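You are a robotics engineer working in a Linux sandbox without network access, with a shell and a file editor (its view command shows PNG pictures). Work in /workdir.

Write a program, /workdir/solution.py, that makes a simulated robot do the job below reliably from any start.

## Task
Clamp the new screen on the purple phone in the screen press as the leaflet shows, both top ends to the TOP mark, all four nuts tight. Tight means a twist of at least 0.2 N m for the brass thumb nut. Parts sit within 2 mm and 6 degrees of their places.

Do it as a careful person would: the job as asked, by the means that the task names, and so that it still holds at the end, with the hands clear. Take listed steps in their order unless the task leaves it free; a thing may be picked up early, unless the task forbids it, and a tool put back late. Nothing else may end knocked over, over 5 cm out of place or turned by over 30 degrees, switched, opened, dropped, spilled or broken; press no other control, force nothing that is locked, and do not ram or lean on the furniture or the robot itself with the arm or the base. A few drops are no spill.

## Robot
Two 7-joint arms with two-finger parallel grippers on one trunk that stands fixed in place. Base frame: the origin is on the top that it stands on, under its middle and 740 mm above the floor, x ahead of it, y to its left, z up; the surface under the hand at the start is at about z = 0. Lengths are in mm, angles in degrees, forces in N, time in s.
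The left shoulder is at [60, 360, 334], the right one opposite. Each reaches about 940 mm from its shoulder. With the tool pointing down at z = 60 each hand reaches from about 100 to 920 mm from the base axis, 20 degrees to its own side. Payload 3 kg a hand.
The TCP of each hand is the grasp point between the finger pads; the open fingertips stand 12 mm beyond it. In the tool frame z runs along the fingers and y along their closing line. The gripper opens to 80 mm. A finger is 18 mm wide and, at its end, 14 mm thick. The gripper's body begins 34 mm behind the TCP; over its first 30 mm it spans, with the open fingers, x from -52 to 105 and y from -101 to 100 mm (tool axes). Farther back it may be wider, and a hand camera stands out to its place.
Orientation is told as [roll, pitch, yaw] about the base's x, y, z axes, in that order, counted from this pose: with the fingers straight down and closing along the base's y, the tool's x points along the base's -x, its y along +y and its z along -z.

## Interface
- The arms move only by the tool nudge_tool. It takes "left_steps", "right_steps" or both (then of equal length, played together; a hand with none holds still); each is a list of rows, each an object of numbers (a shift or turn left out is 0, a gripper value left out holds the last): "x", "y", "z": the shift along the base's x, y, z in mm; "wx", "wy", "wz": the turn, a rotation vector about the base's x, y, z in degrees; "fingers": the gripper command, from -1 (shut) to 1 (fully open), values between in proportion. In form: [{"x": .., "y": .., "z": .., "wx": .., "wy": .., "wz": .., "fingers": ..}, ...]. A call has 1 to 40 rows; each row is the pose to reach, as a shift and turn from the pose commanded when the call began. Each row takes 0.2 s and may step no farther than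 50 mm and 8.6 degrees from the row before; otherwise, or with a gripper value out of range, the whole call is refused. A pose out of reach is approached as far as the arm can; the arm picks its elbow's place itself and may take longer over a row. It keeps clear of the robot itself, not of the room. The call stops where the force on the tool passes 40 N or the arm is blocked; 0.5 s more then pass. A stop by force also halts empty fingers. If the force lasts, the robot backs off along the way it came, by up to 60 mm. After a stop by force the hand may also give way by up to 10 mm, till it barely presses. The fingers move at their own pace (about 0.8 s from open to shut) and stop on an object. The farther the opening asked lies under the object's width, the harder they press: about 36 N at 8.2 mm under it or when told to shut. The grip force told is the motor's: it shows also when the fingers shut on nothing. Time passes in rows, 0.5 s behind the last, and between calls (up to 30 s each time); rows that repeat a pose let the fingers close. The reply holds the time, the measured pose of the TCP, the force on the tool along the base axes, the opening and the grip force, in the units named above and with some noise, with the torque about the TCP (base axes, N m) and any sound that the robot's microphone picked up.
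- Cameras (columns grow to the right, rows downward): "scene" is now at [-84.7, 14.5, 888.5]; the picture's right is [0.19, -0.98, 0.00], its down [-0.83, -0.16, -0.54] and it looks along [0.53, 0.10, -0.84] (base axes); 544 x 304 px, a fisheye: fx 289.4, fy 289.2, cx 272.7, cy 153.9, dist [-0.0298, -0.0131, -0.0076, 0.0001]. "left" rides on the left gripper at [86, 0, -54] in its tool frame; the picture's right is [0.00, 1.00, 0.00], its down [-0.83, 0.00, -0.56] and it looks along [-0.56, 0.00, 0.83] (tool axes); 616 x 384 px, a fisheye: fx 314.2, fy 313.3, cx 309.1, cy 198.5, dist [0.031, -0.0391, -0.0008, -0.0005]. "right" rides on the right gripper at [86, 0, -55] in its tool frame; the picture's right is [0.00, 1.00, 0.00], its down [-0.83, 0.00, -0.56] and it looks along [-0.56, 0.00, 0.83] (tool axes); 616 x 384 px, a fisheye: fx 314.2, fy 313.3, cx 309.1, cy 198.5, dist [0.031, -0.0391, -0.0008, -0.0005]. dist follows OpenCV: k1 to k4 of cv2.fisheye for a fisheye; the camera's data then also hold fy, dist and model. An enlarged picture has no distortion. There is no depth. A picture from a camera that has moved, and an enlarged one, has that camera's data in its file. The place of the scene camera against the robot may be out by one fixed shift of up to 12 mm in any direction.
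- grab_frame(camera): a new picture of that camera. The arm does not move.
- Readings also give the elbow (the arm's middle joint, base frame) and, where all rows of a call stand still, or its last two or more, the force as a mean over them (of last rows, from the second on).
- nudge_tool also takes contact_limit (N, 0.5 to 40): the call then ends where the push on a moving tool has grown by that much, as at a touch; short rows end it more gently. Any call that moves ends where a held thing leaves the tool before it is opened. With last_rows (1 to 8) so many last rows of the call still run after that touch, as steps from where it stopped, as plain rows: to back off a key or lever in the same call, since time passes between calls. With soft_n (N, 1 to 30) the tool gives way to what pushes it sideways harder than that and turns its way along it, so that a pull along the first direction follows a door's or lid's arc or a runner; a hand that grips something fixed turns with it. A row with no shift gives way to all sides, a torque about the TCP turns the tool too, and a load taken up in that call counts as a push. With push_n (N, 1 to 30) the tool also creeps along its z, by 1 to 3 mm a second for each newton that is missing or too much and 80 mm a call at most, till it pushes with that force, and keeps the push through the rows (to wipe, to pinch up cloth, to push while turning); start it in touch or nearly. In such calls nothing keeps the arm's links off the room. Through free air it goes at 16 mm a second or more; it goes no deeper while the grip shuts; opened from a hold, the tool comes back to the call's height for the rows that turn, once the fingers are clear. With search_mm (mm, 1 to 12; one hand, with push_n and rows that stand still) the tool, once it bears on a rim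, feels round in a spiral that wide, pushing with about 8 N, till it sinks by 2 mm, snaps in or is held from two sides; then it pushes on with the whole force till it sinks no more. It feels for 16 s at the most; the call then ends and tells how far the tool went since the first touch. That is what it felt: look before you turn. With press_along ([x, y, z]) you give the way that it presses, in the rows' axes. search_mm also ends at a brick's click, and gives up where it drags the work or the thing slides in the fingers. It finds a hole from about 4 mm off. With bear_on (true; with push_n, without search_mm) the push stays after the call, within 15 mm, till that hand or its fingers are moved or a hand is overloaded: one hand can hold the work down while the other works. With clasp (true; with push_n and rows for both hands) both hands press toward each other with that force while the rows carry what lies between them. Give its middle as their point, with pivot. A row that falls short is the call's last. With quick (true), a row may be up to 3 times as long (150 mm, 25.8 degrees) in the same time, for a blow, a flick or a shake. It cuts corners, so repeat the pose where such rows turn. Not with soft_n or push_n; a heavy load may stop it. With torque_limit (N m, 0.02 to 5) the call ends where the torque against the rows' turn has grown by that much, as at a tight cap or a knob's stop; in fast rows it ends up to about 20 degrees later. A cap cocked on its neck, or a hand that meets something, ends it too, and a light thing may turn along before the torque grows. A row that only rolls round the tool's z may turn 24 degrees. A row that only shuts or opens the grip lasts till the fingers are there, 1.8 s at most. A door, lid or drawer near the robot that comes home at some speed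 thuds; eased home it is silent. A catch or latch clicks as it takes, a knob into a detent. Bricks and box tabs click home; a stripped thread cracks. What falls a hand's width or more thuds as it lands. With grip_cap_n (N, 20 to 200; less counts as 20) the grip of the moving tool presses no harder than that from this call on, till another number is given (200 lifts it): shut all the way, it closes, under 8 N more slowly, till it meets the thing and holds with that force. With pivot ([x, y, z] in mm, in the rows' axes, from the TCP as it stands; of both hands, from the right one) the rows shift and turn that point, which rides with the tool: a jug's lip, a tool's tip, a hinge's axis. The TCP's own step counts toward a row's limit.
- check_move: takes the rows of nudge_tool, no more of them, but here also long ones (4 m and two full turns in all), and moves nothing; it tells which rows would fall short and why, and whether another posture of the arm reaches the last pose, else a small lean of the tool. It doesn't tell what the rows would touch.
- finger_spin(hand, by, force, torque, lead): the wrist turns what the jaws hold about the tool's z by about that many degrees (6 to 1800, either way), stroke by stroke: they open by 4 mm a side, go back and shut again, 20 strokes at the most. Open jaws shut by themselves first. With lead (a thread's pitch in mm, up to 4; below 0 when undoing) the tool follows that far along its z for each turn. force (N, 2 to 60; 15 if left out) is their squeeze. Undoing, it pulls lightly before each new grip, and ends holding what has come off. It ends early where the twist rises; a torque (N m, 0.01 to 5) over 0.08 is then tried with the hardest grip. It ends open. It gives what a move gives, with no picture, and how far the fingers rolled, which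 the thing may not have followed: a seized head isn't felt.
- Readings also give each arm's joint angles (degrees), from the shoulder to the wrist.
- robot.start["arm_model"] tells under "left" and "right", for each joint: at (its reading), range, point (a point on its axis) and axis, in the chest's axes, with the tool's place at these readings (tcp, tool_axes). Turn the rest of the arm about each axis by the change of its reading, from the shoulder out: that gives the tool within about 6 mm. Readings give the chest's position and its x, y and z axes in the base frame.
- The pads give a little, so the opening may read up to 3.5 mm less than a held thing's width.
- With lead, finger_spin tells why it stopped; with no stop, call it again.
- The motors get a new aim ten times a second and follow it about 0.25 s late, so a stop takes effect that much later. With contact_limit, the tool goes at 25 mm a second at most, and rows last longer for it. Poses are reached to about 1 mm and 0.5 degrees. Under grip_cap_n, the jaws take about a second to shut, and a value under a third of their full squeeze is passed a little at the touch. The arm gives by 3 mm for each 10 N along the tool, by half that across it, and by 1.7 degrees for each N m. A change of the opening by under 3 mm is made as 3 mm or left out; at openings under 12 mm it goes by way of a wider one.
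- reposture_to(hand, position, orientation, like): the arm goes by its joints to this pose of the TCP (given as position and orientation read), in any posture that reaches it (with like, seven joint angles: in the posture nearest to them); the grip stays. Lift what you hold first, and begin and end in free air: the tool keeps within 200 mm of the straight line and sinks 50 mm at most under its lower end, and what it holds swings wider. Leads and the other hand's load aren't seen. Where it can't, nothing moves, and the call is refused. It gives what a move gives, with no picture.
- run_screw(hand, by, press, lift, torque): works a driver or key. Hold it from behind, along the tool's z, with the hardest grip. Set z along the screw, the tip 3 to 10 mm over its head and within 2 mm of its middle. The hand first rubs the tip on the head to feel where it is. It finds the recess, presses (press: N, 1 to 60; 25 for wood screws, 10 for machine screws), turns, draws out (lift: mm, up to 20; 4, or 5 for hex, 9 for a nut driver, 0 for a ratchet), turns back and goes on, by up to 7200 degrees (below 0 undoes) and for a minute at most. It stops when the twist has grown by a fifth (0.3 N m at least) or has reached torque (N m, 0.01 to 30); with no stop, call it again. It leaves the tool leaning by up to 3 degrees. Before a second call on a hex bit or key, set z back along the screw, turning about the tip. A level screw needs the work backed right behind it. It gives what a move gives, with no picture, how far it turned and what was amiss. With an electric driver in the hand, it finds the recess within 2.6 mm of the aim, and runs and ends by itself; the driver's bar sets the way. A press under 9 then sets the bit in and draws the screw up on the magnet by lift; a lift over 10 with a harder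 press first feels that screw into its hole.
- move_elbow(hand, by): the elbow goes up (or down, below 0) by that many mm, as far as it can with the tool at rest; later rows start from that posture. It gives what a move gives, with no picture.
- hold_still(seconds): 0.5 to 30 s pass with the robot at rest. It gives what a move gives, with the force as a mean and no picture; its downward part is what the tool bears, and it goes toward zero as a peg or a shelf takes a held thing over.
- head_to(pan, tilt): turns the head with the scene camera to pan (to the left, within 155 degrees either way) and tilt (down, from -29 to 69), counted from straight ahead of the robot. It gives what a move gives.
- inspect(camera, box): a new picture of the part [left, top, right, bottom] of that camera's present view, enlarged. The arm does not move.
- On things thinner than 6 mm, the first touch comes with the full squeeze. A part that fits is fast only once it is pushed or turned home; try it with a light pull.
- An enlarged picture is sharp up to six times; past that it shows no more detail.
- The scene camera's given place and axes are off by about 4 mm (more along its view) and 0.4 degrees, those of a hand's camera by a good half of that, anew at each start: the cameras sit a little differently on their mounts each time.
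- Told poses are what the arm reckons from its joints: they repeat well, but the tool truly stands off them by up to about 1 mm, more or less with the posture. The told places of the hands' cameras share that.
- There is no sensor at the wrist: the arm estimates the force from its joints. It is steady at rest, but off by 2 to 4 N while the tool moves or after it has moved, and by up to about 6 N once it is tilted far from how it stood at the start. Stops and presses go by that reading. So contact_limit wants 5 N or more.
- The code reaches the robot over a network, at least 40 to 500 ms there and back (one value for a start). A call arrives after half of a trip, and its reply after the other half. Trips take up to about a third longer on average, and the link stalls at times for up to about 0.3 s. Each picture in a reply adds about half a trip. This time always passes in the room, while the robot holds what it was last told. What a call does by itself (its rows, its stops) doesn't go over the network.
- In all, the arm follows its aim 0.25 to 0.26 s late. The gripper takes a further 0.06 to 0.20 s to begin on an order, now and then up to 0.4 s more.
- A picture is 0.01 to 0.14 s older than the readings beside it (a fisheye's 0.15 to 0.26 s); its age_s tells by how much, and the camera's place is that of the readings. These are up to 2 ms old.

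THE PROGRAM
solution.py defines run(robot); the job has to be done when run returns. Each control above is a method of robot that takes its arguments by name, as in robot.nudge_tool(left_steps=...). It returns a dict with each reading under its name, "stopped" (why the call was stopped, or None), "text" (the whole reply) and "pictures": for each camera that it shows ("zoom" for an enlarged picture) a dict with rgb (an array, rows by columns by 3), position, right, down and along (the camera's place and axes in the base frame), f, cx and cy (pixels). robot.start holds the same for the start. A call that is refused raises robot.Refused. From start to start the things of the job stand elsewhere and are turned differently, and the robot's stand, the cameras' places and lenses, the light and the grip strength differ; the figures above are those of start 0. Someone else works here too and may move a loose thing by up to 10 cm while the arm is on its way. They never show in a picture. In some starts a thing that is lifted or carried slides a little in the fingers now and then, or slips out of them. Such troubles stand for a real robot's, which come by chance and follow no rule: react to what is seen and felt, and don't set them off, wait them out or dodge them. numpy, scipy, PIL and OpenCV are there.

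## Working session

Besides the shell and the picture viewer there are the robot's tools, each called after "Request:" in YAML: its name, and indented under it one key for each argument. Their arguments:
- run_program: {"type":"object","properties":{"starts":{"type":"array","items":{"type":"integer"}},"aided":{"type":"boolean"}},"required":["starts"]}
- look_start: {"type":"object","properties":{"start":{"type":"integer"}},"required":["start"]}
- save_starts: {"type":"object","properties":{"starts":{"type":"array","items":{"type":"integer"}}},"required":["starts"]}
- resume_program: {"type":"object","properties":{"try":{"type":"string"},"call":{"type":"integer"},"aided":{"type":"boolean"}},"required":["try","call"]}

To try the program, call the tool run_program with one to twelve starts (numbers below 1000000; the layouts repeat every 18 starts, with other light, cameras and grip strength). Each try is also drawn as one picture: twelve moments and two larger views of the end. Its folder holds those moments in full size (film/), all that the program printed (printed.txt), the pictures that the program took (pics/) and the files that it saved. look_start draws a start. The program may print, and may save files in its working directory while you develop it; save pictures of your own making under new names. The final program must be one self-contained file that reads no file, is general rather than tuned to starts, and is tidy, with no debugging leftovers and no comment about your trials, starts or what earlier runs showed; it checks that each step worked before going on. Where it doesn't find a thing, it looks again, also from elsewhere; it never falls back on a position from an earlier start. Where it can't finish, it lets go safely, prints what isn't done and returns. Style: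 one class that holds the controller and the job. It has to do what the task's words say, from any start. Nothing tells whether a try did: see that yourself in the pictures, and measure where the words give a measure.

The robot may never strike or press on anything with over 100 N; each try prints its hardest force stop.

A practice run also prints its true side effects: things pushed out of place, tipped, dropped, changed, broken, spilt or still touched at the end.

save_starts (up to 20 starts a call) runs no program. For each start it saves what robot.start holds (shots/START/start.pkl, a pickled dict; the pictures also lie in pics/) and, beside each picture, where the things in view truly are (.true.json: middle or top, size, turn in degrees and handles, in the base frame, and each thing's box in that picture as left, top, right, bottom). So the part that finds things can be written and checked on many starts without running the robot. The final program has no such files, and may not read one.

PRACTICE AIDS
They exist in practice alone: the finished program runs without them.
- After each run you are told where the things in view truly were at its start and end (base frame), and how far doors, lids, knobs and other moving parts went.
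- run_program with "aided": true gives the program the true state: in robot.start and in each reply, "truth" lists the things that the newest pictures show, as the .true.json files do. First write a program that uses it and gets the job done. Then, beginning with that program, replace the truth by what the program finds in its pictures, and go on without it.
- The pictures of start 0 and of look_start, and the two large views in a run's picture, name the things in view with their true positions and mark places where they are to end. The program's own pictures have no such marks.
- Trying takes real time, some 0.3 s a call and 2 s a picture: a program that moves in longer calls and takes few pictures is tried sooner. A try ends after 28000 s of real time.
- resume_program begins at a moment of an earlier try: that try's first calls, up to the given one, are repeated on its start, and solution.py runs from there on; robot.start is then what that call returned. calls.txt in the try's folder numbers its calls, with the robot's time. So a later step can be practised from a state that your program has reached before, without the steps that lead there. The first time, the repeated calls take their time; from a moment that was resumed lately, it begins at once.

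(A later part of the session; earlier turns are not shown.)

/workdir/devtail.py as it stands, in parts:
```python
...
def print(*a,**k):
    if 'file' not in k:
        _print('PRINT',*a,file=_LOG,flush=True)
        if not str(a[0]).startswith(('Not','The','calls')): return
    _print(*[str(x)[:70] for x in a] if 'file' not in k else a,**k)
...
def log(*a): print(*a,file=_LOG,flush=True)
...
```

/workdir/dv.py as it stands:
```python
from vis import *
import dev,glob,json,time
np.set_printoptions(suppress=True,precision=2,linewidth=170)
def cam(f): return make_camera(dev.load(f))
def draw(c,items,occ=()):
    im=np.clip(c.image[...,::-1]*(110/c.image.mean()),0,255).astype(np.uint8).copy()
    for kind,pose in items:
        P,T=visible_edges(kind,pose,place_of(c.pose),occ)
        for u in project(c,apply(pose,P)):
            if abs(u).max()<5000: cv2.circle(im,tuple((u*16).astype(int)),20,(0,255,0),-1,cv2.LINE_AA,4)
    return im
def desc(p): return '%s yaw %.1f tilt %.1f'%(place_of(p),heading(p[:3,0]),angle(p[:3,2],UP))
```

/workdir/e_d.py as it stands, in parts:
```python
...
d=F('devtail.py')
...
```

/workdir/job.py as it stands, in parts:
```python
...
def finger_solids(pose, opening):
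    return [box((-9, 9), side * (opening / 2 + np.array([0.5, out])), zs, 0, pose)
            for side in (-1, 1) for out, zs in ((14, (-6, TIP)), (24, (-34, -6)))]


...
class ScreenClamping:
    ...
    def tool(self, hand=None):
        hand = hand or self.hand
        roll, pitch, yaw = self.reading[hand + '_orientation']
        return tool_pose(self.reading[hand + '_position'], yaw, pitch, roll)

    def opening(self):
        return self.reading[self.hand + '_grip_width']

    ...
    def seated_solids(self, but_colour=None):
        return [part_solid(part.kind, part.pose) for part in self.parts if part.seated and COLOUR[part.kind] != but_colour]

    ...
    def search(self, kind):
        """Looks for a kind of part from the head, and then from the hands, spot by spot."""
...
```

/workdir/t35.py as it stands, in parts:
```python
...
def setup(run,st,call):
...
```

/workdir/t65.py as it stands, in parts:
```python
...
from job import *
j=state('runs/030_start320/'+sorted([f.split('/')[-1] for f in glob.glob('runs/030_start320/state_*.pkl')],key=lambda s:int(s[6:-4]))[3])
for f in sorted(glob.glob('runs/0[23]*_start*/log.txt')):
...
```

```bash
cd /workdir && sed -n '808,935p' runs/030_start262/log.txt | grep -v "^  fit in_order\|^PRESS\|inspect" | cut -c1-190 | awk '/out of reach/{n++; if(n>2) next} !/out of reach/{n=0} {print}'
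```

```text
SEAT nut d[ 0.12 -1.25  0.41] r[-0.03  1.03 -0.  ]
===== g ['nut', array([38., 52.])] call 524
   #526 t1210 nudge_tool l  p[244.7, -315.1, 98.8] o[-0.1, -19.8, -179.9] F[-0.4, 0.4, 0.0] w80.0 g0 el[201, 106, 484] q7=-113 q4=83 q3=20
STOCK 0.1s 
     nut [ 212.73 -315.19    9.56] yaw 179.7 tilt 18.7 1.01
PLAN True nut staging left cost 7.87 pick [ 209.31 -315.17   19.65] yaw 179.7 lean [ 0.07 11.28] put [ 357.77 -164.5    21.15] yaw 180.0 lean [ 0. 30.]
   #531 t1214 nudge_tool l  p[214.9, -315.0, 48.8] o[-0.1, -11.5, 179.7] F[1.0, 0.1, 0.1] w33.2 g0 el[179, 91, 475] q7=-106 q4=88 q3=16
  fit sight_again nut 0.93 d[0.34 0.01 0.3 ] r[0. 0. 0.]
  fit sight_again nut 0.93 d[0.06 0.   0.05] r[0.01 0.01 0.03]
   #533 t1217 nudge_tool l {'contact_limit': 8} p[209.4, -315.6, 20.2] o[-0.1, -11.5, 179.7] F[0.4, -0.5, -0.6] w33.2 g0 el[176, 82, 460] q7=-107 q4=87 q3=14
FELT d[-0.25 -0.44  0.25] r[0.1  0.22 0.02]
   #534 t1218 nudge_tool l {'grip_cap_n': 200} p[209.4, -315.6, 20.2] o[-0.1, -11.5, 179.7] F[0.2, -0.5, -0.4] w25.0 g42 el[176, 82, 460] q7=-107 q4=87 q3=14
   #535 t1220 nudge_tool l  p[209.5, -315.3, 59.2] o[-0.1, -11.5, 179.7] F[-0.8, -0.9, -2.9] w25.0 g42 el[174, 93, 483] q7=-106 q4=89 q3=16
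   #537 t1224 nudge_tool l  p[357.8, -164.6, 35.6] o[0.1, -30.2, -179.9] F[-2.0, -2.2, -0.2] w25.0 g42 el[270, 169, 495] q7=-135 q4=98 q3=20
   #538 t1227 nudge_tool l {'contact_limit': 6} p[357.3, -165.1, 22.1] o[0.1, -30.3, -179.9] F[0.5, -1.9, 1.4] w25.0 g42 el[274, 165, 486] q7=-135 q4=98 q3=20 STOP stopped in row 11 (left ha
FELT d[-0.32 -0.16  1.63] r[-0.19  0.08  0.16]
   #539 t1228 nudge_tool l  p[357.3, -165.1, 22.0] o[0.1, -30.3, -179.9] F[0.7, -1.9, 0.9] w33.0 g0 el[274, 165, 486] q7=-135 q4=98 q3=20
   #540 t1230 nudge_tool l  p[370.4, -165.2, 94.2] o[0.1, -30.3, -179.9] F[-2.3, -1.1, 0.0] w33.0 g0 el[262, 184, 521] q7=-133 q4=98 q3=22
   #542 t1233 nudge_tool l  p[357.3, -164.7, 106.2] o[-0.3, 0.1, -165.0] F[0.2, -0.7, -0.8] w80.0 g0 el[188, 178, 573] q7=-100 q4=115 q3=9
STOCK 0.1s 
     nut [ 355.6  -166.08   10.5 ] yaw -47.5 tilt 0.0 0.99
PLAN True nut direct left cost 0.31 pick [ 355.6  -166.08   18.3 ] yaw -167.5 lean [-0.  0.] put [364.87 -52.51  65.3 ] yaw 179.9 lean [0. 0.]
   #547 t1235 nudge_tool l  p[355.6, -166.4, 49.6] o[0.2, -0.1, -167.4] F[0.4, -0.6, -0.2] w33.1 g0 el[202, 154, 544] q7=-101 q4=114 q3=7
  fit sight_again nut 0.81 d[-0.09  0.08 -0.43] r[-0.  0. -0.]
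  fit sight_again nut 0.92 d[0.24 0.2  0.23] r[ 0.    0.01 -0.  ]
   #549 t1239 nudge_tool l {'contact_limit': 8} p[355.8, -166.0, 18.0] o[0.2, -0.1, -167.4] F[-0.4, -0.6, 0.9] w33.1 g0 el[210, 142, 526] q7=-101 q4=113 q3=7
FELT d[ 0.04 -0.06 -0.3 ] r[-0.22  0.05  0.07]
   #550 t1240 nudge_tool l {'grip_cap_n': 200} p[355.8, -166.1, 18.2] o[0.2, -0.1, -167.4] F[0.8, -0.9, 2.3] w23.4 g42 el[210, 142, 526] q7=-101 q4=113 q3=7
   #551 t1242 nudge_tool l  p[355.2, -165.4, 58.9] o[0.2, -0.1, -167.4] F[-0.2, -1.2, -1.8] w23.4 g42 el[201, 159, 550] q7=-101 q4=115 q3=8
   #553 t1244 nudge_tool l  p[364.3, -54.5, 86.9] o[0.2, 0.1, -180.0] F[0.4, -2.3, -1.4] w23.4 g42 el[186, 224, 603] q7=-121 q4=134 q3=10
  fit sight_in_hand nut 0.91 d[-0.33  1.19  0.15] r[ 0.    0.06 -0.  ]
INHAND nut d[-0.    1.19 -0.08] r[ 0.    0.06 -0.  ] now [-0.    1.   -7.78] yaw 119.9 tilt 0.3
  fit sight_press press 0.67 d[-0.88  0.77  0.13] r[ 0.05 -0.02 -0.11]
   #556 t1246 nudge_tool l  p[363.2, -51.9, 87.4] o[0.2, 0.1, -180.0] F[1.3, -2.5, -1.9] w23.4 g42 el[185, 226, 604] q7=-121 q4=135 q3=10
   #557 t1249 nudge_tool l {'contact_limit': 8} p[362.6, -51.9, 71.4] o[0.1, 0.1, -180.0] F[-1.0, 0.3, -1.6] w23.4 g42 el[193, 218, 596] q7=-120 q4=135 q3=10 STOP stopped in row 12 (left han
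FELT d[-0.56  0.02  1.21] r[ 0.04 -0.24  0.03]
   #558 t1270 finger_spin l  p[364.3, -54.2, 71.5] o[-0.3, -0.1, -100.3] F[0.6, -1.3, -0.3] w0.0 g0 el[178, 205, 596] q7=-46 q4=134 q3=2 STOP the grip shut on nothing
      TEXT ['fingers rolled: 100.0', 'strokes: 2', 'stopped: the grip shut on nothing']
   #559 t1271 nudge_tool l  p[364.3, -54.2, 71.5] o[-0.3, -0.1, -100.3] F[0.5, -1.4, -0.7] w36.0 g0 el[178, 205, 596] q7=-46 q4=134 q3=2
   #560 t1273 nudge_tool l  p[364.0, -54.1, 97.3] o[-0.3, -0.1, -100.3] F[-0.3, -1.4, 0.3] w36.0 g0 el[168, 219, 608] q7=-46 q4=134 q3=2
   #562 t1275 nudge_tool l  p[364.0, -52.8, 142.6] o[0.2, -0.1, -104.9] F[0.1, 0.1, -0.9] w79.8 g0 el[149, 245, 626] q7=-50 q4=135 q3=3
  fit sight_press press 0.90 d[-1.46  0.62 -0.35] r[ 0.07 -0.    0.01]
SEAT nut None
PRINT the nut is not seen to sit in its place
===== recover call 564
   #566 t1276 nudge_tool l  p[364.6, -52.7, 147.6] o[0.2, -0.1, -104.9] F[0.6, -0.4, -0.8] w79.8 g0 el[147, 248, 628] q7=-50 q4=135 q3=3
   #569 t1280 nudge_tool l  p[365.3, -52.4, 142.6] o[-0.4, 0.3, -15.3] F[-1.5, -1.4, -1.1] w79.8 g0 el[142, 239, 626] q7=36 q4=135 q3=-5
  fit sight_press press 0.92 d[-1.3   0.86 -0.07] r[ 0.06 -0.05  0.04]
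SEAT nut None
   #573 t1283 nudge_tool l  p[365.6, -52.5, 152.2] o[-0.2, -0.1, -74.9] F[-0.5, -1.9, -1.0] w79.8 g0 el[145, 249, 629] q7=-21 q4=135 q3=2
STOCK 0.9s
   #576 t1286 nudge_tool l  p[364.7, -51.9, 247.7] o[0.0, 0.1, -74.9] F[-0.8, -0.3, -2.0] w79.8 g0 el[110, 293, 650] q7=-21 q4=132 q3=3
STOCK 1.4s 
     nut [399.8 -77.9  10.5] yaw 144.0 tilt 0.0 0.88
PRINT the nut is not where it was
===== recover call 577
   #579 t1289 nudge_tool l  p[364.9, -51.9, 252.6] o[0.0, 0.1, -74.9] F[-0.5, 0.3, -1.6] w79.8 g0 el[108, 294, 650] q7=-21 q4=131 q3=3
   #582 t1292 nudge_tool l  p[400.7, -77.9, 106.0] o[0.2, 0.1, 14.9] F[0.1, -0.1, -0.7] w79.8 g0 el[166, 196, 596] q7=63 q4=126 q3=-8
STOCK 0.2s 
     nut [400.62 -79.75  10.5 ] yaw -77.7 tilt 180.0 0.96
PLAN True nut staging left cost 8.29 pick [404.77 -78.85  19.2 ] yaw -167.7 lean [-5.53 25.4 ] put [ 289.55 -168.35   22.79] yaw -30.0 lean [27.   46.77]
   #587 t1302 nudge_tool l  p[417.6, -76.6, 71.4] o[-13.2, -16.2, -128.0] F[-0.2, -1.0, -0.4] w33.2 g0 el[269, 236, 553] q7=-89 q4=115 q3=25
   #588 t1304 nudge_tool l  p[417.6, -76.3, 46.6] o[0.0, -26.0, -167.9] F[-0.8, -1.0, 1.6] w33.2 g0 el[303, 251, 524] q7=-126 q4=112 q3=32
  fit sight_again nut 0.86 d[ 0.18 -0.06 -0.23] r[-0.  0.  0.]
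  fit sight_again nut 0.91 d[0.6  0.13 0.21] r[ 0.    0.01 -0.  ]
   #590 t1308 nudge_tool l {'contact_limit': 8} p[404.6, -79.2, 18.6] o[0.0, -26.0, -167.9] F[0.8, -0.2, -0.4] w33.2 g0 el[309, 243, 510] q7=-125 q4=112 q3=31
FELT d[-0.21 -0.26 -0.6 ] r[ 0.   -0.   -0.18]
   #591 t1309 nudge_tool l {'grip_cap_n': 200} p[404.6, -79.2, 18.6] o[0.0, -26.0, -167.9] F[1.2, 0.2, 0.0] w24.1 g42 el[309, 243, 510] q7=-125 q4=112 q3=31
   #592 t1311 nudge_tool l  p[404.9, -79.3, 59.0] o[0.0, -26.0, -167.9] F[-0.3, -1.7, -2.3] w24.1 g42 el[295, 254, 534] q7=-125 q4=114 q3=33
   #594 t1316 nudge_tool l  p[295.3, -163.9, 69.9] o[-10.6, 51.3, -42.8] F[2.0, -1.1, 0.6] w23.3 g42 el[248, 117, 445] q7=18 q4=76 q3=12
   #595 t1318 nudge_tool l  p[288.5, -167.8, 36.7] o[-0.2, 53.7, -30.3] F[-0.5, 0.8, 0.3] w23.3 g42 el[248, 105, 416] q7=25 q4=71 q3=11
   #596 t1320 nudge_tool l {'contact_limit': 6} p[289.5, -168.2, 21.2] o[-0.2, 53.7, -30.3] F[0.3, -1.0, 0.8] w23.3 g42 el[249, 103, 404] q7=25 q4=70 q3=11
FELT d[ 0.32 -0.3  -0.24] r[-0.1  -0.29 -0.11]
   #597 t1321 nudge_tool l  p[289.4, -168.1, 21.1] o[-0.2, 53.7, -30.3] F[-0.5, -1.2, 0.0] w33.4 g0 el[249, 103, 404] q7=25 q4=70 q3=11
   #598 t1324 nudge_tool l  p[306.7, -178.0, 95.4] o[-0.2, 53.7, -30.3] F[0.4, 0.3, 0.1] w33.4 g0 el[246, 109, 430] q7=26 q4=66 q3=10
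   #600 t1329 nudge_tool l  p[285.9, -166.6, 109.4] o[-2.3, -4.2, 179.8] F[-0.2, -0.2, -0.1] w80.0 g0 el[214, 202, 575] q7=-102 q4=119 q3=32
   #601 t1330 nudge_tool l  p[282.7, -164.9, 110.0] o[0.1, 0.2, 165.0] F[-0.8, -1.4, 2.5] w80.0 g0 el[210, 207, 581] q7=-111 q4=122 q3=33
STOCK 0.1s 
     nut [ 285.19 -166.9    16.  ] yaw 150.7 tilt 90.0 1.03
PLAN True nut direct left cost 9.24 pick [ 283.77 -166.11   20.98] yaw -29.0 lean [ -8.72 -15.75] put [364.87 -57.49  59.12] yaw -90.1 lean [72.   -0.07]
   #606 t1336 nudge_tool l  p[274.1, -160.0, 59.9] o[2.0, -16.9, -37.0] F[1.2, -2.1, 0.9] w32.8 g0 el[103, 140, 571] q7=52 q4=131 q3=-18
   #607 t1337 nudge_tool l  p[275.4, -162.1, 48.7] o[0.2, -18.0, -28.9] F[0.4, -0.3, 1.9] w32.8 g0 el[93, 128, 562] q7=59 q4=131 q3=-21
  fit sight_again nut 0.89 d[-0.6   0.25 -1.21] r[ 0.  0. -0.]
  fit sight_again nut 0.89 d[-0.09  0.12  0.06] r[-0.   -0.   -0.03]
   #609 t1341 nudge_tool l {'contact_limit': 8} p[284.1, -166.2, 21.2] o[0.1, -18.0, -28.9] F[0.4, -2.1, 0.3] w32.8 g0 el[101, 110, 541] q7=59 q4=128 q3=-19
FELT d[ 0.27 -0.14  0.22] r[ 0.08 -0.05  0.11]
   #610 t1342 nudge_tool l {'grip_cap_n': 200} p[284.1, -166.2, 21.3] o[-0.3, -18.3, -28.8] F[0.1, -2.4, -0.9] w23.4 g42 el[101, 110, 540] q7=59 q4=128 q3=-19
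   #611 t1344 nudge_tool l  p[284.5, -166.3, 60.6] o[-0.3, -18.3, -28.8] F[0.2, -1.4, 0.3] w23.4 g42 el[98, 134, 567] q7=58 q4=130 q3=-20
   #613 t1348 nudge_tool l  p[363.6, -58.6, 80.3] o[-0.3, 71.9, -89.6] F[0.1, 0.0, 1.2] w23.4 g42 el[175, 68, 424] q7=-23 q4=74 q3=-8
  fit sight_in_hand nut 0.91 d[ 1.57 -0.87  1.29] r[-0.   -0.05 -0.11]
INHAND nut d[-0.   -0.84  2.33] r[-0.   -0.05 -0.11] now [-0.42 -0.83 -3.11] yaw 179.0 tilt 71.8
  fit sight_press press 0.92 d[-1.69 -1.61 -0.23] r[-0.04  0.02  0.01]
  fit check_washer washer 0.08 d[-0.03 -0.05 -0.01] r[-0.  0. -0.]
   #616 t1350 nudge_tool l  p[363.6, -59.0, 79.4] o[-0.3, 71.8, -90.0] F[-0.2, 1.3, 0.6] w23.4 g42 el[175, 68, 424] q7=-23 q4=74 q3=-8
```

```bash
cd /workdir && sed -n '158,200p' runs/030_start358/log.txt | grep -v "^  fit in_order" | cut -c1-190; echo; sed -n '250,284p' runs/030_start301/log.txt | grep -v "^  fit in_order\|inspect" | cut -c1-190
```

```text
  fit sight_again pad 0.92 d[-0.07 -0.19  0.24] r[ 0.24  0.23 -0.  ]
  fit sight_again pad 0.91 d[-0.05 -0.12 -0.03] r[-0.01 -0.   -0.  ]
   #92 t127 nudge_tool r {'contact_limit': 8} p[442.5, 272.2, 17.3] o[0.1, -0.1, 93.2] F[-2.6, -0.2, 0.2] w55.8 g0 el[217, -89, 426] q7=-36 q4=74 q3=-2
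FELT d[0.25 0.34 0.  ] r[ 0.09  0.11 -0.03]
   #93 t129 nudge_tool r {'grip_cap_n': 22} p[442.5, 272.2, 17.3] o[0.1, -0.1, 93.2] F[-2.5, -0.2, 0.3] w48.2 g18 el[217, -89, 426] q7=-36 q4=74 q3=-2
   #94 t131 nudge_tool r  p[442.1, 271.8, 59.1] o[0.1, -0.1, 93.2] F[-2.0, -1.1, -1.8] w48.2 g18 el[210, -95, 452] q7=-36 q4=76 q3=-4
   #96 t134 nudge_tool r  p[313.7, 36.4, 54.7] o[0.4, -0.1, 90.2] F[-1.7, -2.0, -0.4] w48.2 g18 el[154, -198, 602] q7=-36 q4=142 q3=-3
   #97 inspect {'camera': 'right', 'box': [115, 0, 499, 384]}
  fit sight_in_hand squeezed pad 0.85 d[-0.49  0.38  0.79] r[ 0.01 -0.01 -0.06]
INHAND pad d[-0.49  0.38  0.79] r[ 0.01 -0.01 -0.06] now [-0.83  0.64 -8.51] yaw -0.0 tilt 0.1
  fit sight_press press 0.79 d[-0.64  0.07  0.34] r[ 0.15 -0.02  0.04]
PRESS d[-0.64  0.07  0.34] r[ 0.15 -0.02  0.04]
   #98 t136 nudge_tool r  p[313.3, 36.8, 54.4] o[-0.1, 0.0, 90.1] F[-1.3, -1.7, -0.8] w48.2 g18 el[153, -198, 602] q7=-36 q4=142 q3=-4
   #99 t139 nudge_tool r {'contact_limit': 8} p[313.5, 37.3, 40.3] o[0.0, -0.1, 90.2] F[-2.1, -2.0, 1.5] w48.2 g18 el[159, -188, 594] q7=-36 q4=141 q3=-3
FELT d[0.55 0.52 1.45] r[-0.15 -0.06 -0.12]
   #100 t140 nudge_tool r  p[312.5, 37.7, 39.9] o[-0.1, -0.1, 90.1] F[-2.6, -1.6, 2.0] w57.1 g0 el[159, -188, 594] q7=-36 q4=141 q3=-3
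   #101 t142 nudge_tool r  p[312.7, 36.7, 95.0] o[0.0, -0.1, 90.1] F[-1.4, -2.1, -1.4] w57.1 g0 el[138, -227, 622] q7=-34 q4=143 q3=-4
   #103 t144 nudge_tool r  p[312.8, 36.3, 146.2] o[0.0, -0.1, 90.1] F[-2.4, -0.7, -2.8] w79.9 g0 el[119, -263, 640] q7=-33 q4=143 q3=-4
   #104 inspect {'camera': 'right', 'box': [124, 0, 490, 366]}
  fit sight_press press 0.80 d[-0.6   0.26  0.05] r[ 0.   -0.07  0.04]
PRESS d[-0.6   0.26  0.05] r[ 0.   -0.07  0.04]
SEAT pad d[-0.98 -1.19  1.57] r[-0.14 -0.59 -0.18]
PRINT the pad is not seen to sit in its place
===== recover call 104
   #106 t145 nudge_tool r  p[312.5, 36.1, 151.1] o[0.0, -0.1, 90.1] F[-3.4, -0.6, -2.9] w79.9 g0 el[117, -266, 642] q7=-33 q4=143 q3=-4
   #109 t149 nudge_tool r  p[312.9, 36.1, 146.9] o[0.1, 0.2, 180.0] F[-0.6, -2.0, 0.9] w79.9 g0 el[123, -266, 640] q7=-122 q4=143 q3=4
   #110 inspect {'camera': 'right', 'box': [125, 0, 490, 364]}
  fit sight_press press 0.84 d[ 0.15 -0.1  -0.09] r[-0.02 -0.1   0.08]
PRESS d[ 0.15 -0.1  -0.09] r[-0.02 -0.1   0.08]
SEAT pad d[-0.77  0.96  0.64] r[-1.15  0.79 -0.47]
===== g ['sleeve', array([ 38., -52.])] call 110
   #112 t154 nudge_tool r  p[414.1, -45.6, 109.6] o[0.0, 0.0, -180.0] F[-1.2, -1.9, -2.1] w79.9 g0 el[163, -258, 627] q7=-140 q4=143 q3=-6
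   #113 inspect {'camera': 'right', 'box': [198, 66, 416, 284]}
STOCK 1.5s 
     nut [ 371.17 -115.45   10.5 ] yaw -174.8 tilt 0.0 0.97 
     sleeve [412.62 -44.89  14.  ] yaw -174.7 tilt 0.0 1.01
PLAN True sleeve direct right cost 0.15 pick [412.62 -44.89  26.3 ] yaw -174.7 lean [-0.  0.] put [261.12  -2.27  38.3 ] yaw -179.8 lean [-0.  0.]
   #117 t158 nudge_tool r  p[412.5, -45.3, 48.9] o[-0.1, 0.2, -174.7] F[-1.9, -2.4, -1.4] w31.0 g0 el[198, -226, 598] q7=-146 q4=142 q3=-3
   #118 inspect {'camera': 'right', 'box': [234, 180, 379, 324]}
  fit sight_again sleeve 0.78 d[0.28 0.22 0.53] r[-0. -0. -0.]
  fit sight_again sleeve 0.86 d[0.43 0.1  0.36] r[-0.01 -0.04  0.  ]

   #162 t250 nudge_tool r  p[513.3, -18.0, 102.4] o[-0.1, 0.1, 0.2] F[-1.0, 0.4, 0.5] w79.8 g0 el[185, -189, 582] q7=23 q4=123 q3=-26
STOCK 0.5s 
     sleeve [513.92 -17.9    7.  ] yaw -179.5 tilt 90.0 1.05
PLAN True sleeve staging right cost 9.32 pick [509.43 -17.97  16.2 ] yaw 0.9 lean [  0.4 -26. ] put [413.33 142.1   21.95] yaw 120.0 lean [-43.3 -25. ]
   #167 t256 nudge_tool r  p[494.7, -18.4, 45.8] o[0.3, -25.8, 0.5] F[0.8, -1.1, 1.9] w21.6 g0 el[152, -125, 541] q7=36 q4=135 q3=-32
  fit sight_again sleeve 0.86 d[ 0.09 -0.02 -0.51] r[ 0. -0.  0.]
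  fit sight_again sleeve 0.84 d[-0.54 -0.06  0.22] r[ 0.   -0.04  0.04]
   #169 t261 nudge_tool r {'contact_limit': 8} p[509.3, -18.3, 16.1] o[-0.3, -26.3, 0.8] F[2.1, -1.8, 0.2] w21.6 g0 el[171, -112, 515] q7=36 q4=131 q3=-29
FELT d[ 0.08 -0.3  -0.1 ] r[-0.26 -0.3  -0.21]
   #170 t262 nudge_tool r {'grip_cap_n': 200} p[509.4, -18.3, 16.1] o[-0.3, -26.3, 1.2] F[0.2, -0.7, 0.0] w12.5 g26 el[173, -113, 516] q7=36 q4=131 q3=-28
   #171 t264 nudge_tool r  p[509.3, -18.2, 59.1] o[-0.2, -26.3, 0.8] F[-0.3, -0.6, 0.9] w12.5 g26 el[151, -128, 545] q7=35 q4=134 q3=-34
PRINT there is no free way for the right hand
===== recover call 171
   #173 t268 nudge_tool r  p[509.2, -18.2, 124.9] o[-0.2, -26.3, 0.8] F[0.6, -0.6, 0.4] w12.5 g26 el[118, -155, 581] q7=36 q4=137 q3=-47
   #175 t270 reposture_to r  p[509.3, -18.4, 124.8] o[-0.2, -26.3, 0.8] F[0.4, -0.4, 1.4] w12.5 g26 el[133, -170, 589] q7=49 q4=137 q3=-45
   #176 t271 reposture_to r  p[509.0, -18.0, 124.6] o[-0.2, -26.3, 0.8] F[0.2, -1.3, 0.5] w12.5 g26 el[148, -185, 595] q7=62 q4=136 q3=-41
   #177 t272 reposture_to r  p[509.0, -18.5, 124.9] o[-0.2, -26.2, 0.7] F[-0.2, -1.5, 2.3] w12.5 g26 el[167, -206, 602] q7=76 q4=135 q3=-33
   #178 t273 reposture_to r  p[509.1, -18.3, 124.8] o[-0.3, -26.0, 0.8] F[-0.8, -0.5, 1.0] w12.5 g26 el[186, -228, 605] q7=85 q4=133 q3=-20
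   #179 t275 reposture_to r  p[509.0, -18.1, 124.7] o[-0.3, -26.0, 0.7] F[2.3, 0.5, 0.2] w12.5 g25 el[203, -249, 606] q7=91 q4=132 q3=-6
   #181 t277 nudge_tool r  p[509.5, -18.7, 30.0] o[-0.3, -26.5, 1.2] F[-0.7, -0.7, -0.2] w12.5 g26 el[240, -193, 550] q7=114 q4=124 q3=-15
   #182 t280 nudge_tool r {'contact_limit': 6} p[509.7, -17.9, 16.0] o[-0.3, -26.6, 1.1] F[-0.1, -1.8, 4.5] w12.5 g26 el[244, -185, 539] q7=118 q4=122 q3=-16
FELT d[0.3 0.4 0.9] r[ 0.01 -0.3  -0.1 ]
   #183 t281 nudge_tool r  p[509.4, -17.7, 15.3] o[-0.3, -26.3, 1.2] F[-2.2, -0.2, 2.0] w21.3 g0 el[245, -185, 539] q7=117 q4=122 q3=-15
   #184 t284 nudge_tool r  p[497.9, -18.5, 95.3] o[-0.3, -26.3, 1.2] F[1.1, 0.0, 1.1] w21.3 g0 el[210, -232, 594] q7=100 q4=131 q3=-10
   #186 t291 nudge_tool r  p[452.3, 11.5, 129.7] o[0.2, -0.1, 135.2] F[1.5, -0.7, 2.3] w80.1 g0 el[231, -292, 604] q7=-77 q4=129 q3=36
   #187 t293 nudge_tool r  p[513.6, -17.2, 100.7] o[0.1, 0.1, 135.1] F[2.1, -0.2, 0.2] w80.1 g0 el[269, -298, 578] q7=-80 q4=122 q3=31
STOCK 0.7s 
     sleeve [513.69 -17.88   7.  ] yaw -178.3 tilt 90.0 0.96
PLAN True sleeve staging right cost 9.55 pick [509.2  -18.02  16.2 ] yaw 1.7 lean [  0.78 -25.99] put [196.25 111.54  18.95] yaw 60.0 lean [-43.3  25. ]
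   #192 t303 nudge_tool r  p[494.8, -18.4, 46.3] o[0.1, -25.8, 1.8] F[-1.4, -1.3, -1.1] w21.1 g0 el[187, -155, 554] q7=91 q4=132 q3=-34
  fit sight_again sleeve 0.84 d[ 0.01  0.16 -0.4 ] r[ 0. -0. -0.]
```

```bash
cd /workdir && cat > t66.py <<'E'
import glob,re,numpy as np,sys
np.set_printoptions(suppress=True,precision=1,linewidth=200)
for f in sorted(glob.glob('runs/%s_start*/log.txt'%sys.argv[1])):
    L=open(f).read().split('\n'); P=[]; out=[]
    for i,l in enumerate(L):
        m=re.search(r'#(\d+) t\d+ (\w+) (\w) .*?p(\[.*?\]) o(\[.*?\]) F(\[.*?\]) w([\d.]+)',l)
        if m:
            p=np.array(eval(m.group(4)))
            if m.group(2)=='finger_spin':
                rolled=re.search(r'rolled: ([\d.]+)',L[i+1]).group(1)
                first=P[-1][1]<27
                st=l.split('STOP')[1][:22] if 'STOP' in l else ''
                out.append(('\n   %s '%m.group(3) if first else '')+'%s %s%s'%((p-P[-1][0])[:2],rolled.split('.')[0],'T' if 'torque asked' in l or 'twist' in l and 'reach' in l else st))
            P.append((p,float(m.group(7))))
    print(f.split('/')[1],' | '.join(out))
E
python t66.py 030 | cut -c1-330; grep -h "finger_spin.*STOP" runs/030_*/log.txt | sed 's/.*STOP//' | sort | uniq -c
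```

```text
030_start198 
   l [0.8 0.3] 720 | [0.8 1.4] 720 | [0.3 1.7] 674T | 
   r [-0.8  0. ] 720 | [0.5 0.4] 720 | [-0.2  0.2] 720 | [-0.5  0.5] 2T | 
   r [0.3 0.1] 720 | [1. 0.] 720 | [1.3 0.2] 720 | [0.7 0.9] 52T | 
   r [0.5 0. ] 720 | [0.9 0. ] 720 | [-0.1 -0.4] 701T | [-0.5  1. ] 194T | [0.  0.4] 1T | [0.7 3.1] 252T | [-0.7  0.5] 39T
030_start218 
   l [-0.5  0.4] 720 | [-1.9  1.5] 720 | [0.  1.4] 720 | [-0.5  0.3] 2T | 
   l [-0.9  0.4] 720 | [-0.7  1.6] 720 | [-0.9  1. ] 720 | [-0.1  0.4] 2T | 
   r [ 0.1 -0.2] 720 | [-0.3 -0.5] 720 | [ 0.  -0.4] 720 | [0.9 0. ] 1T | 
   r [0.8 0. ] 720 | [ 0.6 -0.1] 720 | [0.5 0.1] 720 | [0.3 0.4] 11T | [ 1.4 -0.4] 171T | [-0.2  0.7] 185T | [0.6 0.2] 232T | [ 0.  -0.9] 96T
030_start239 
   l [ 0.  -0.4] 720 | [ 0.8 -1.4] 720 | [ 0.4 -0.3] 720 | [-0.1 -1. ] 21T | 
   l [-0.1  0.2] 720 | [-0.6 -0.8] 720 | [-0.6 -1.2] 720 | [ 0.4 -2. ] 11T | 
   r [-1.1 -0.1] 720 | [0.  0.1] 720 | [-0.1 -0.1] 720 | [-0.2  0. ] 63T | 
   r [-0.4  0.1] 720 | [-0.8  0.1] 720 | [-0.6 -0.1] 720 | [0. 0.] 11T | [-0.1 -0.3] 63T | [-1.1  0.3] 2T | [ 0.  -0.7] 45T | [-1.2 -0.2] 226T
030_start262 
   l [ 0.6 -0.2] 720 | [1.  0.9] 720 | [0.5 1.2] 720 | [-0.1  1.9] 2T | 
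   l [ 1.2 -0.1] 720 | [0.1 1.1] 720 | [0.3 1.3] 720 | [0.6 0.9] 1T | 
   l [0.4 0. ] 720 | [0.1 0.9] 720 | [0.1 1.6] 674T | 
   l [ 1.7 -2.3] 100 the grip shut on noth | [0.7 1.1] 64T | [0.1 1. ] 302T | [0.2 0.2] 2T | [0.5 0.8] 720 | [0.3 2.7] 720 | [-1.4  0.8] 696T | [-0.6 -0.3] 454T
030_start281 
   l [-1.7  0.1] 720 | [0.  1.1] 720 | [-0.8  0.2] 720 | [0.1 0.5] 12T | 
   l [-0.4  0. ] 720 | [-1.1 -0.1] 720 | [-1.5  0.4] 720 | [0.7 0. ] 2T | 
   r [-0.3  0. ] 720 | [-0.8 -0.4] 720 | [-0.1 -0.8] 720 | [-0.5 -0.3] 21T | 
   r [0.5 0.2] 720 | [ 0.2 -0.3] 720 | [-0.1  0. ] 695T | [0.2 0.5] 2T | [ 0.1 -0.4] 39T | [0. 0.] 489T | [-0.9 -1.4] 227T
030_start301 
   l [0.1 0. ] 720 | [-0.8  1. ] 720 | [0.1 1.5] 720 | [-0.4  1. ] 52T | 
   l [0.2 0.1] 720 | [-0.2  1.7] 720 | [-0.3  1.5] 720 | [0.5 0.6] 2T | 
   l [-0.5  0.3] 720 | [-0.6  1.8] 720 | [-0.8  2. ] 720 | [1.  1.1] 2T | 
   r [ 0.2 -0.1] 720 | [0.4 0.5] 720 | [-0.1  0.1] 720 | [0.2 0.1] 11T | [-0.4  1.1] 194T | [-0.3  1.2] 279T | [-0.3  1.4] 259T | [-0.2  1.4] 252T
030_start320 
   l [-1.5 -0.2] 720 | [-0.7  0.1] 720 | [-0.9  0. ] 720 | [-0.1  0. ] 45T | 
   l [-0.9  0.5] 720 | [-1.1  0.2] 720 | [-2.1 -0.1] 720 | [-0.9 -1.6] 21T | 
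   r [-1.1  0.1] 720 | [-0.9 -0.3] 720 | [-0.8  0.7] 720 | [-1.1  0.8] 41T | 
   l [-0.8  0.4] 720 | [-2.1  0.1] 720 | [-1.9 -0.1] 720 | [-1.8  0.5] 95T | [-1.5  0.9] 578T | [-1.3 -0.2] 493T | [-0.3 -0.1] 308T | [-1.2  0.3] 358T
030_start339 
   l [0.2 0.2] 720 | [-0.1  1.5] 720 | [0.9 0. ] 720 | [0.7 0.9] 2T | 
   l [0.1 0.2] 720 | [-0.1  1.6] 720 | [-0.5  0.9] 687T | 
   r [ 0.3 -0.8] 720 | [ 0.5 -0.1] 720 | [-1.1 -0.1] 720 | [ 0.6 -1.1] 12T | 
   r [ 0.1 -0.1] 720 | [-0.7  0. ] 720 | [-0.4  0. ] 720 | [-0.1 -0.2] 12T | [-0.5 -0.1] 11T | [0.7 0.1] 195T | [0.9 0.8] 321T | [0.5 1.4] 375T
030_start358 
   l [-0.3 -0.2] 720 | [11.7 -0.3] 720 | [10.9 -0.4] 720 | [-6.7 -7.9] 46 it turns too hard, or | 
   l [0.3 0.2] 720 | [ 0.7 -0.5] 720 | [ 0.2 -0.7] 720 | [0.3 0.2] 21T | 
   r [-0.2  0.2] 720 | [ 0.3 -0.1] 720 | [0.2 0. ] 720 | [ 0.4 -0.7] 382T | 
   r [-0.6  0. ] 720 | [ 0.2 -0.1] 720 | [-0.4 -0.6] 720 | [ 0.7 -1.5] 2T | [-0.6  0.2] 720 | [-0.5 -0.3] 151T | [ 0.4 -0.3] 720 | [ 0.8 -1.4] 720 | [ 0.8 -1.2] 720 | [-0.5 -0.8] 690T | [0.7 1.1] 443 | [ 0.  -0.5] 88T | [-0.7 -1. ] 258T
030_start361 
   l [-0.8 -0.5] 720 | [-1.2  1.3] 720 | [0.1 2. ] 720 | [-0.7  1.4] 556T | 
   l [-0.4  0.2] 720 | [-0.1  1.1] 720 | [-0.1  1.4] 720 | [-0.6  1.1] 22T | 
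   l [-1.6  0.6] 720 | [-0.4  1.1] 720 | [0.2 1.5] 720 | [0.  0.7] 17T | 
   r [-0.1  0.4] 720 | [-0.4  0.5] 720 | [ 0.3 -0.1] 720 | [-0.3  0. ] 12T | [0.3 1.6] 633T | [-1.1 -0.2] 45T | [-0.9  1.1] 235T | [-0.5  1. ] 229T
030_start381 
   l [-1.3  0. ] 720 | [-0.9  1.8] 720 | [0.3 1.8] 720 | [0.4 1.2] 2T | 
   l [0.1 0. ] 720 | [-0.7  1.4] 720 | [-0.9  1.1] 696T | 
   r [-0.7  0.1] 720 | [-0.1  0.3] 720 | [-0.3  0.4] 720 | [0.3 0.4] 46T | 
   r [0.  0.1] 720 | [-0.4  0.2] 720 | [0.6 0.4] 720 | [-0.2  0.4] 2T | [ 0.9 -0.6] 491T | [-0.5  0.1] 224T | [-0.3  0.2] 184T | [-0.9  0.2] 195T
030_start405 
   l [1.1 0.7] 720 | [ 0.2 -0.1] 720 | [ 0.6 -0.7] 720 | [ 0.2 -0.2] 1T | 
   l [0.9 0.3] 720 | [-0.5 -0.8] 720 | [-0.5 -0.8] 720 | [ 0.5 -0.8] 11T | 
   r [ 0.  -0.2] 720 | [-1.2 -0.5] 720 | [-0.9 -0.9] 720 | [ 0.3 -0.7] 2T | 
   l [0.7 0.3] 720 | [-0.4 -0.5] 720 | [ 0.1 -0.6] 720 | [ 0.5 -0.1] 21T | [1.5 0. ] 195T | [0.4 0. ] 1T | [ 0.8 -0.3] 194T | [-0.3 -1.4] 185T | [ 0.1 -0.7] 210T
      1  it turns too hard, or the strokes slip, at about 0.22 N m
      1  the grip shut on nothing
     96  the twist at the wrist rose to the torque asked for
```

```bash
cd /workdir && grep -n "finger_spin" runs/030_start358/log.txt | head -5 | cut -c1-60; L=$(grep -n "finger_spin" runs/030_start358/log.txt | head -1 | cut -d: -f1); sed -n "$((L-12)),$((L+48))p" runs/030_start358/log.txt | grep -v "^  fit in_order" | cut -c1-220
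```

```text
605:   #393 t601 finger_spin l  p[260.3, -3.2, 69.5] o[-0.4,
614:   #396 t654 finger_spin l  p[260.4, -1.8, 68.8] o[0.1, 
623:   #399 t707 finger_spin l  p[258.7, -1.5, 68.7] o[-0.4,
632:   #402 t724 finger_spin l  p[240.9, -8.7, 68.2] o[-0.1,
672:   #428 t808 finger_spin l  p[365.7, 75.4, 69.6] o[0.1, 
   #385 t543 nudge_tool l {'grip_cap_n': 200} p[376.3, -218.4, 18.3] o[0.1, 0.0, -172.8] F[1.0, 1.1, 2.9] w24.8 g31 el[237, 134, 489] q7=-100 q4=99 q3=14
   #386 t545 nudge_tool l  p[376.1, -218.3, 59.3] o[0.1, 0.0, -172.8] F[0.8, 0.1, -0.7] w24.8 g31 el[230, 147, 514] q7=-101 q4=101 q3=16
   #388 t547 nudge_tool l  p[260.5, -2.4, 86.8] o[0.2, 0.2, -165.1] F[1.1, -1.4, 1.2] w24.8 g31 el[142, 257, 633] q7=-96 q4=153 q3=19
   #389 inspect {'camera': 'left', 'box': [116, 0, 500, 384]}
   #390 inspect {'camera': 'left', 'box': [221, 209, 396, 384]}
  fit sight_in_hand nut 0.91 d[ 0.01 -0.63 -0.06] r[ 0.01 -0.13  0.  ]
INHAND nut d[-0.   -0.63 -0.05] r[ 0.01 -0.13  0.  ] now [ 0.19 -0.72 -7.85] yaw -165.1 tilt 0.2
  fit sight_press press 0.73 d[0.57 0.02 0.18] r[0.01 0.02 0.01]
PRESS d[0.57 0.02 0.18] r[0.01 0.02 0.01]
   #391 t549 nudge_tool l  p[260.5, -3.2, 87.5] o[0.2, 0.2, -165.1] F[0.9, -1.1, 1.0] w24.8 g31 el[141, 257, 633] q7=-96 q4=153 q3=20
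   #392 t552 nudge_tool l {'contact_limit': 8} p[260.6, -3.0, 71.8] o[0.1, 0.2, -165.1] F[0.2, 0.0, 3.3] w24.8 g31 el[154, 247, 626] q7=-94 q4=153 q3=17 STOP stopped in row 12 (left hand): F changed by as much as was ask
FELT d[-0.21  0.16  1.46] r[ 0.   -0.09 -0.2 ]
   #393 t601 finger_spin l  p[260.3, -3.2, 69.5] o[-0.4, -0.1, -165.8] F[1.6, 0.8, -0.4] w39.6 g0 el[184, 263, 620] q7=-84 q4=151 q3=34
      TEXT ['fingers rolled: 720.0', 'strokes: 6']
   #394 inspect {'camera': 'left', 'box': [116, 0, 500, 384]}
  fit sight_press press 0.53 d[ 0.14  0.05 -0.11] r[-0.01 -0.01 -0.09]
  fit sight_press loaded press 0.52 d[0.34 0.44 0.32] r[-0.08 -0.1   0.08]
  fit sight_press loaded press 0.53 d[0.09 0.18 0.58] r[0.09 0.01 0.16]
PRESS d[0.   0.   0.77] r[0.01 0.09 0.  ]
   #395 t604 nudge_tool l {'contact_limit': 8} p[248.7, -1.5, 70.3] o[0.1, -0.2, -165.7] F[0.8, 0.6, 0.5] w39.6 g0 el[178, 263, 623] q7=-83 q4=153 q3=35
FELT d[ 0.31  0.21 -0.84] r[-0.15  0.17  0.1 ]
   #396 t654 finger_spin l  p[260.4, -1.8, 68.8] o[0.1, 0.3, -165.8] F[0.5, 0.3, 1.4] w36.6 g0 el[198, 272, 617] q7=-78 q4=151 q3=40
      TEXT ['fingers rolled: 720.0', 'strokes: 6']
   #397 inspect {'camera': 'left', 'box': [116, 0, 500, 384]}
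  fit sight_press press 0.44 d[-0.33  0.38  0.54] r[-0.   -0.03 -0.09]
  fit sight_press loaded press 0.53 d[-0.28  0.38  0.73] r[ 0.1  -0.02 -0.06]
  fit sight_press loaded press 0.50 d[0.19 0.14 0.17] r[ 0.05 -0.02 -0.14]
PRESS d[-0.28  0.38  0.73] r[ 0.1  -0.02 -0.06]
   #398 t657 nudge_tool l {'contact_limit': 8} p[247.8, -1.1, 68.8] o[0.0, -0.1, -165.8] F[0.9, 0.1, 1.7] w36.6 g0 el[193, 271, 619] q7=-77 q4=152 q3=41
FELT d[-0.16  0.26 -0.14] r[-0.02  0.1   0.  ]
   #399 t707 finger_spin l  p[258.7, -1.5, 68.7] o[-0.4, 0.0, -166.3] F[0.8, 0.8, 0.0] w36.6 g0 el[205, 277, 615] q7=-77 q4=151 q3=44
      TEXT ['fingers rolled: 720.0', 'strokes: 6']
   #400 inspect {'camera': 'left', 'box': [116, 0, 500, 384]}
  fit sight_press press 0.41 d[-0.05  0.67  0.6 ] r[ 0.03  0.02 -0.14]
  fit sight_press loaded press 0.54 d[-0.08  0.66  0.72] r[ 0.12  0.08 -0.16]
  fit sight_press loaded press 0.51 d[0.75 0.05 0.15] r[ 0.08 -0.03 -0.1 ]
PRESS d[-0.08  0.66  0.72] r[ 0.12  0.08 -0.16]
   #401 t709 nudge_tool l {'contact_limit': 8} p[247.6, -0.8, 66.9] o[0.1, 0.0, -166.3] F[1.5, 0.0, 1.6] w36.6 g0 el[201, 275, 616] q7=-75 q4=152 q3=43
FELT d[-0.59  0.2  -0.11] r[-0.1  -0.02  0.  ]
   #402 t724 finger_spin l  p[240.9, -8.7, 68.2] o[-0.1, -0.5, -158.6] F[-0.9, 1.1, 1.8] w37.0 g0 el[198, 270, 616] q7=-68 q4=151 q3=43 STOP it turns too hard, or the strokes slip, at about 0.22 N m
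      TEXT ['fingers rolled: 46.0', 'strokes: 2', 'stopped: it turns too hard, or the strokes slip, at about 0.22 N m']
   #403 t725 reposture_to l  p[241.2, -8.7, 67.8] o[-0.2, -0.5, -158.6] F[0.1, 0.4, 2.1] w37.0 g0 el[173, 254, 621] q7=-77 q4=152 q3=31
   #404 t727 reposture_to l  p[241.3, -8.7, 68.2] o[-0.1, -0.5, -158.6] F[0.0, 0.1, 1.5] w37.0 g0 el[151, 242, 625] q7=-85 q4=153 q3=18
   #405 t728 reposture_to l  p[241.2, -9.0, 68.5] o[-0.1, -0.5, -158.6] F[0.3, -0.2, 0.9] w37.0 g0 el[131, 232, 626] q7=-93 q4=153 q3=5
   #406 t730 nudge_tool l  p[241.3, -9.3, 94.7] o[-0.1, -0.5, -158.6] F[-0.6, 0.6, 0.2] w37.0 g0 el[118, 254, 638] q7=-94 q4=154 q3=6
   #408 t732 nudge_tool l  p[249.6, -1.6, 142.3] o[0.1, -0.1, -165.1] F[0.2, 0.1, 0.1] w79.9 g0 el[91, 297, 653] q7=-104 q4=155 q3=7
   #409 inspect {'camera': 'left', 'box': [116, 0, 500, 384]}
  fit sight_press press 0.24 d[ 0.28 -0.27  0.68] r[ 0.05 -0.02  0.23]
  fit sight_press loaded press 0.26 d[-0.23  0.34  0.22] r[-0.02 -0.01 -0.03]
  fit sight_press loaded press 0.79 d[-0.36  0.04 -0.11] r[-0.07  0.01 -0.01]
PRESS d[-0.    0.   -0.25] r[-0.19  0.01 -0.  ]
   #410 inspect {'camera': 'left', 'box': [206, 69, 405, 268]}
SEAT nut d[-0.3  -0.14  0.07] r[-0.01 -0.27 -0.11]
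===== g ['nut', array([-38.,  52.])] call 410
   #412 t737 nudge_tool l  p[371.0, -114.1, 105.4] o[0.0, 0.3, -29.8] F[-0.3, 0.3, 1.0] w79.9 g0 el[154, 180, 590] q7=22 q4=123 q3=-9
   #413 inspect {'camera': 'left', 'box': [199, 69, 417, 287]}
STOCK 0.1s 
     nut [ 370.02 -115.33   10.5 ] yaw 1.3 tilt 0.0 1.00
PLAN True nut direct left cost 0.31 pick [ 370.02 -115.33   18.3 ] yaw -163.7 lean [-0.  0.] put [365.82  76.72  65.3 ] yaw -165.9 lean [-0.  0.]
```

```bash
cd /workdir && cat t38.py | head -30; cat t23.py | head -50; cat > t67.py <<'E'
import glob,re,numpy as np,sys
for f in sorted(glob.glob('runs/%s_start*/log.txt'%sys.argv[1])):
    L=open(f).read().split('\n'); out=[]; S=[]
    for i,l in enumerate(L):
        if l.startswith('PRESS'):
            k=i-1; sc=[]
            while L[k].startswith('  fit sight_press'): sc.insert(0,float(re.search(r' (\d\.\d\d) d',L[k]).group(1))); k-=1
            S.append(max(sc))
            if len(sc)>1: out.append('L%d:%s'%(i+1,'/'.join('%.2f'%s for s in sc).replace('0.','.')))
    print(f.split('/')[1],'n=%d med %.2f'%(len(S),np.median(S)),' '.join(out))
E
python t67.py 030
```

```text
from t35 import *
import sys
def near_call(run,line):
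    L=open(run+'/log.txt').read().split('\n')
    for l in L[line::-1]:
        m=re.match(r"   #(\d+) inspect",l)
        if m: return int(m.group(1))
ims=[]
for a in sys.argv[2:]:
    s,line=a.split(':'); run='runs/%s_start%s'%(sys.argv[1],s); n=near_call(run,int(line)-1)
    c=cam(pic_of(run,n)); im=np.clip(c.image[...,::-1]*(110/c.image.mean()),0,255).astype(np.uint8); im=cv2.resize(im,(440,440)); cv2.putText(im,'%s #%d'%(a,n),(5,20),0,.7,(0,0,255),2); ims.append(im)
while len(ims)>3 and len(ims)%3: ims.append(ims[0]*0)
cv2.imwrite('v/a.png',np.vstack([np.hstack(ims[i:i+3]) for i in range(0,len(ims),3)]))
from st import *
from dv import *
import re,vis
def pic_of(run,call):
    # picture file for a call number
    calls=[l.split() for l in open(run+'/calls.txt') if l[0].isdigit()]
    k=sum(c[3]=='inspect' for c in calls if int(c[0])<=call)
    return sorted(glob.glob(run+'/pics/*zoom.png'),key=lambda f:int(f.split('/')[-1].split('_')[0]))[k-1]
if __name__=='__main__':
    run='runs/020_start3'
    j=state(run+'/state_93.pkl')
    c=cam(pic_of(run,86)); c=posed(c,c.pose@j.mount_error['right'])
    L=[l for l in open(run+'/log.txt') if '#85 ' in l][0]
    p,o=[eval(x) for x in re.search(r'p(\[.*?\]) o(\[.*?\])',L).groups()]
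    tool=tool_pose(p,o[2],o[1],o[0]); fr=tool@DOWN
    pose=fr@shift(-0.4,-0.2,-9.4)
    im=draw(c,[('pad',pose)],finger_solids(tool,48)); cv2.imwrite('v/a.png',cv2.resize(im,None,fx=2,fy=2,interpolation=cv2.INTER_CUBIC))
030_start198 n=52 med 0.83 L575:.60/.63 L626:.59/.63 L634:.56/.61 L642:.58/.63 L706:.53/.63 L715:.38/.54/.55 L724:.52/.53/.62
030_start218 n=54 med 0.82 L563:.56/.67 L571:.53/.63 L579:.50/.64 L697:.52/.69 L705:.53/.68 L713:.48/.66 L810:.59/.83
030_start239 n=54 med 0.86 
030_start262 n=58 med 0.83 
030_start281 n=53 med 0.83 L600:.59/.56/.45 L713:.52/.57/.74 L728:.50/.67
030_start301 n=54 med 0.80 L587:.51/.54/.52 L596:.50/.55/.50 L605:.52/.53/.50 L874:.56/.75
030_start320 n=54 med 0.83 L976:.52/.63 L984:.50/.72 L992:.50/.70
030_start339 n=53 med 0.81 
030_start358 n=61 med 0.79 L611:.53/.52/.53 L620:.44/.53/.50 L629:.41/.54/.51 L643:.24/.26/.79 L742:.56/.64 L750:.51/.62 L758:.51/.62 L932:.35/.54/.58
030_start361 n=54 med 0.83 L570:.58/.69
030_start381 n=53 med 0.82 L746:.55/.65 L754:.55/.60 L762:.55/.64
030_start405 n=56 med 0.81 L556:.56/.63
```

```bash
cd /workdir && cat > t68.py <<'E'
from t35 import *
import sys
from job import *
def state_before(run,call):
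    ns=[int(f.split('_')[-1][:-4]) for f in glob.glob(run+'/state_*.pkl')]
    return max(n for n in ns if n<call)
def near_call(run,line):
    L=open(run+'/log.txt').read().split('\n')
    for l in L[line::-1]:
        m=re.match(r"   #(\d+) inspect",l)
        if m: return int(m.group(1))
if __name__=='__main__':
  ims=[]
  for a in sys.argv[2:]:
    s,line=a.split(':'); run='runs/%s_start%s'%(sys.argv[1],s); n=near_call(run,int(line)-1)
    j,c=setup(run,state_before(run,n),n)
    hid=finger_solids(j.tool(),j.opening())+j.seated_solids()
    im=draw(c,[('loaded press',j.press_seen_by[j.hand])],hid)
    im=np.clip(im*(110/im.mean()),0,255).astype(np.uint8); im=cv2.resize(im,(640,640)); cv2.putText(im,'%s #%d'%(a,n),(5,20),0,.7,(0,0,255),2); ims.append(im)
  while len(ims)%2: ims.append(ims[0]*0)
  cv2.imwrite('v/a.png',np.vstack([np.hstack(ims[i:i+2]) for i in range(0,len(ims),2)]))
E
python t68.py 030 358:611 198:715 301:596 281:600
```

```text
(no output)
```

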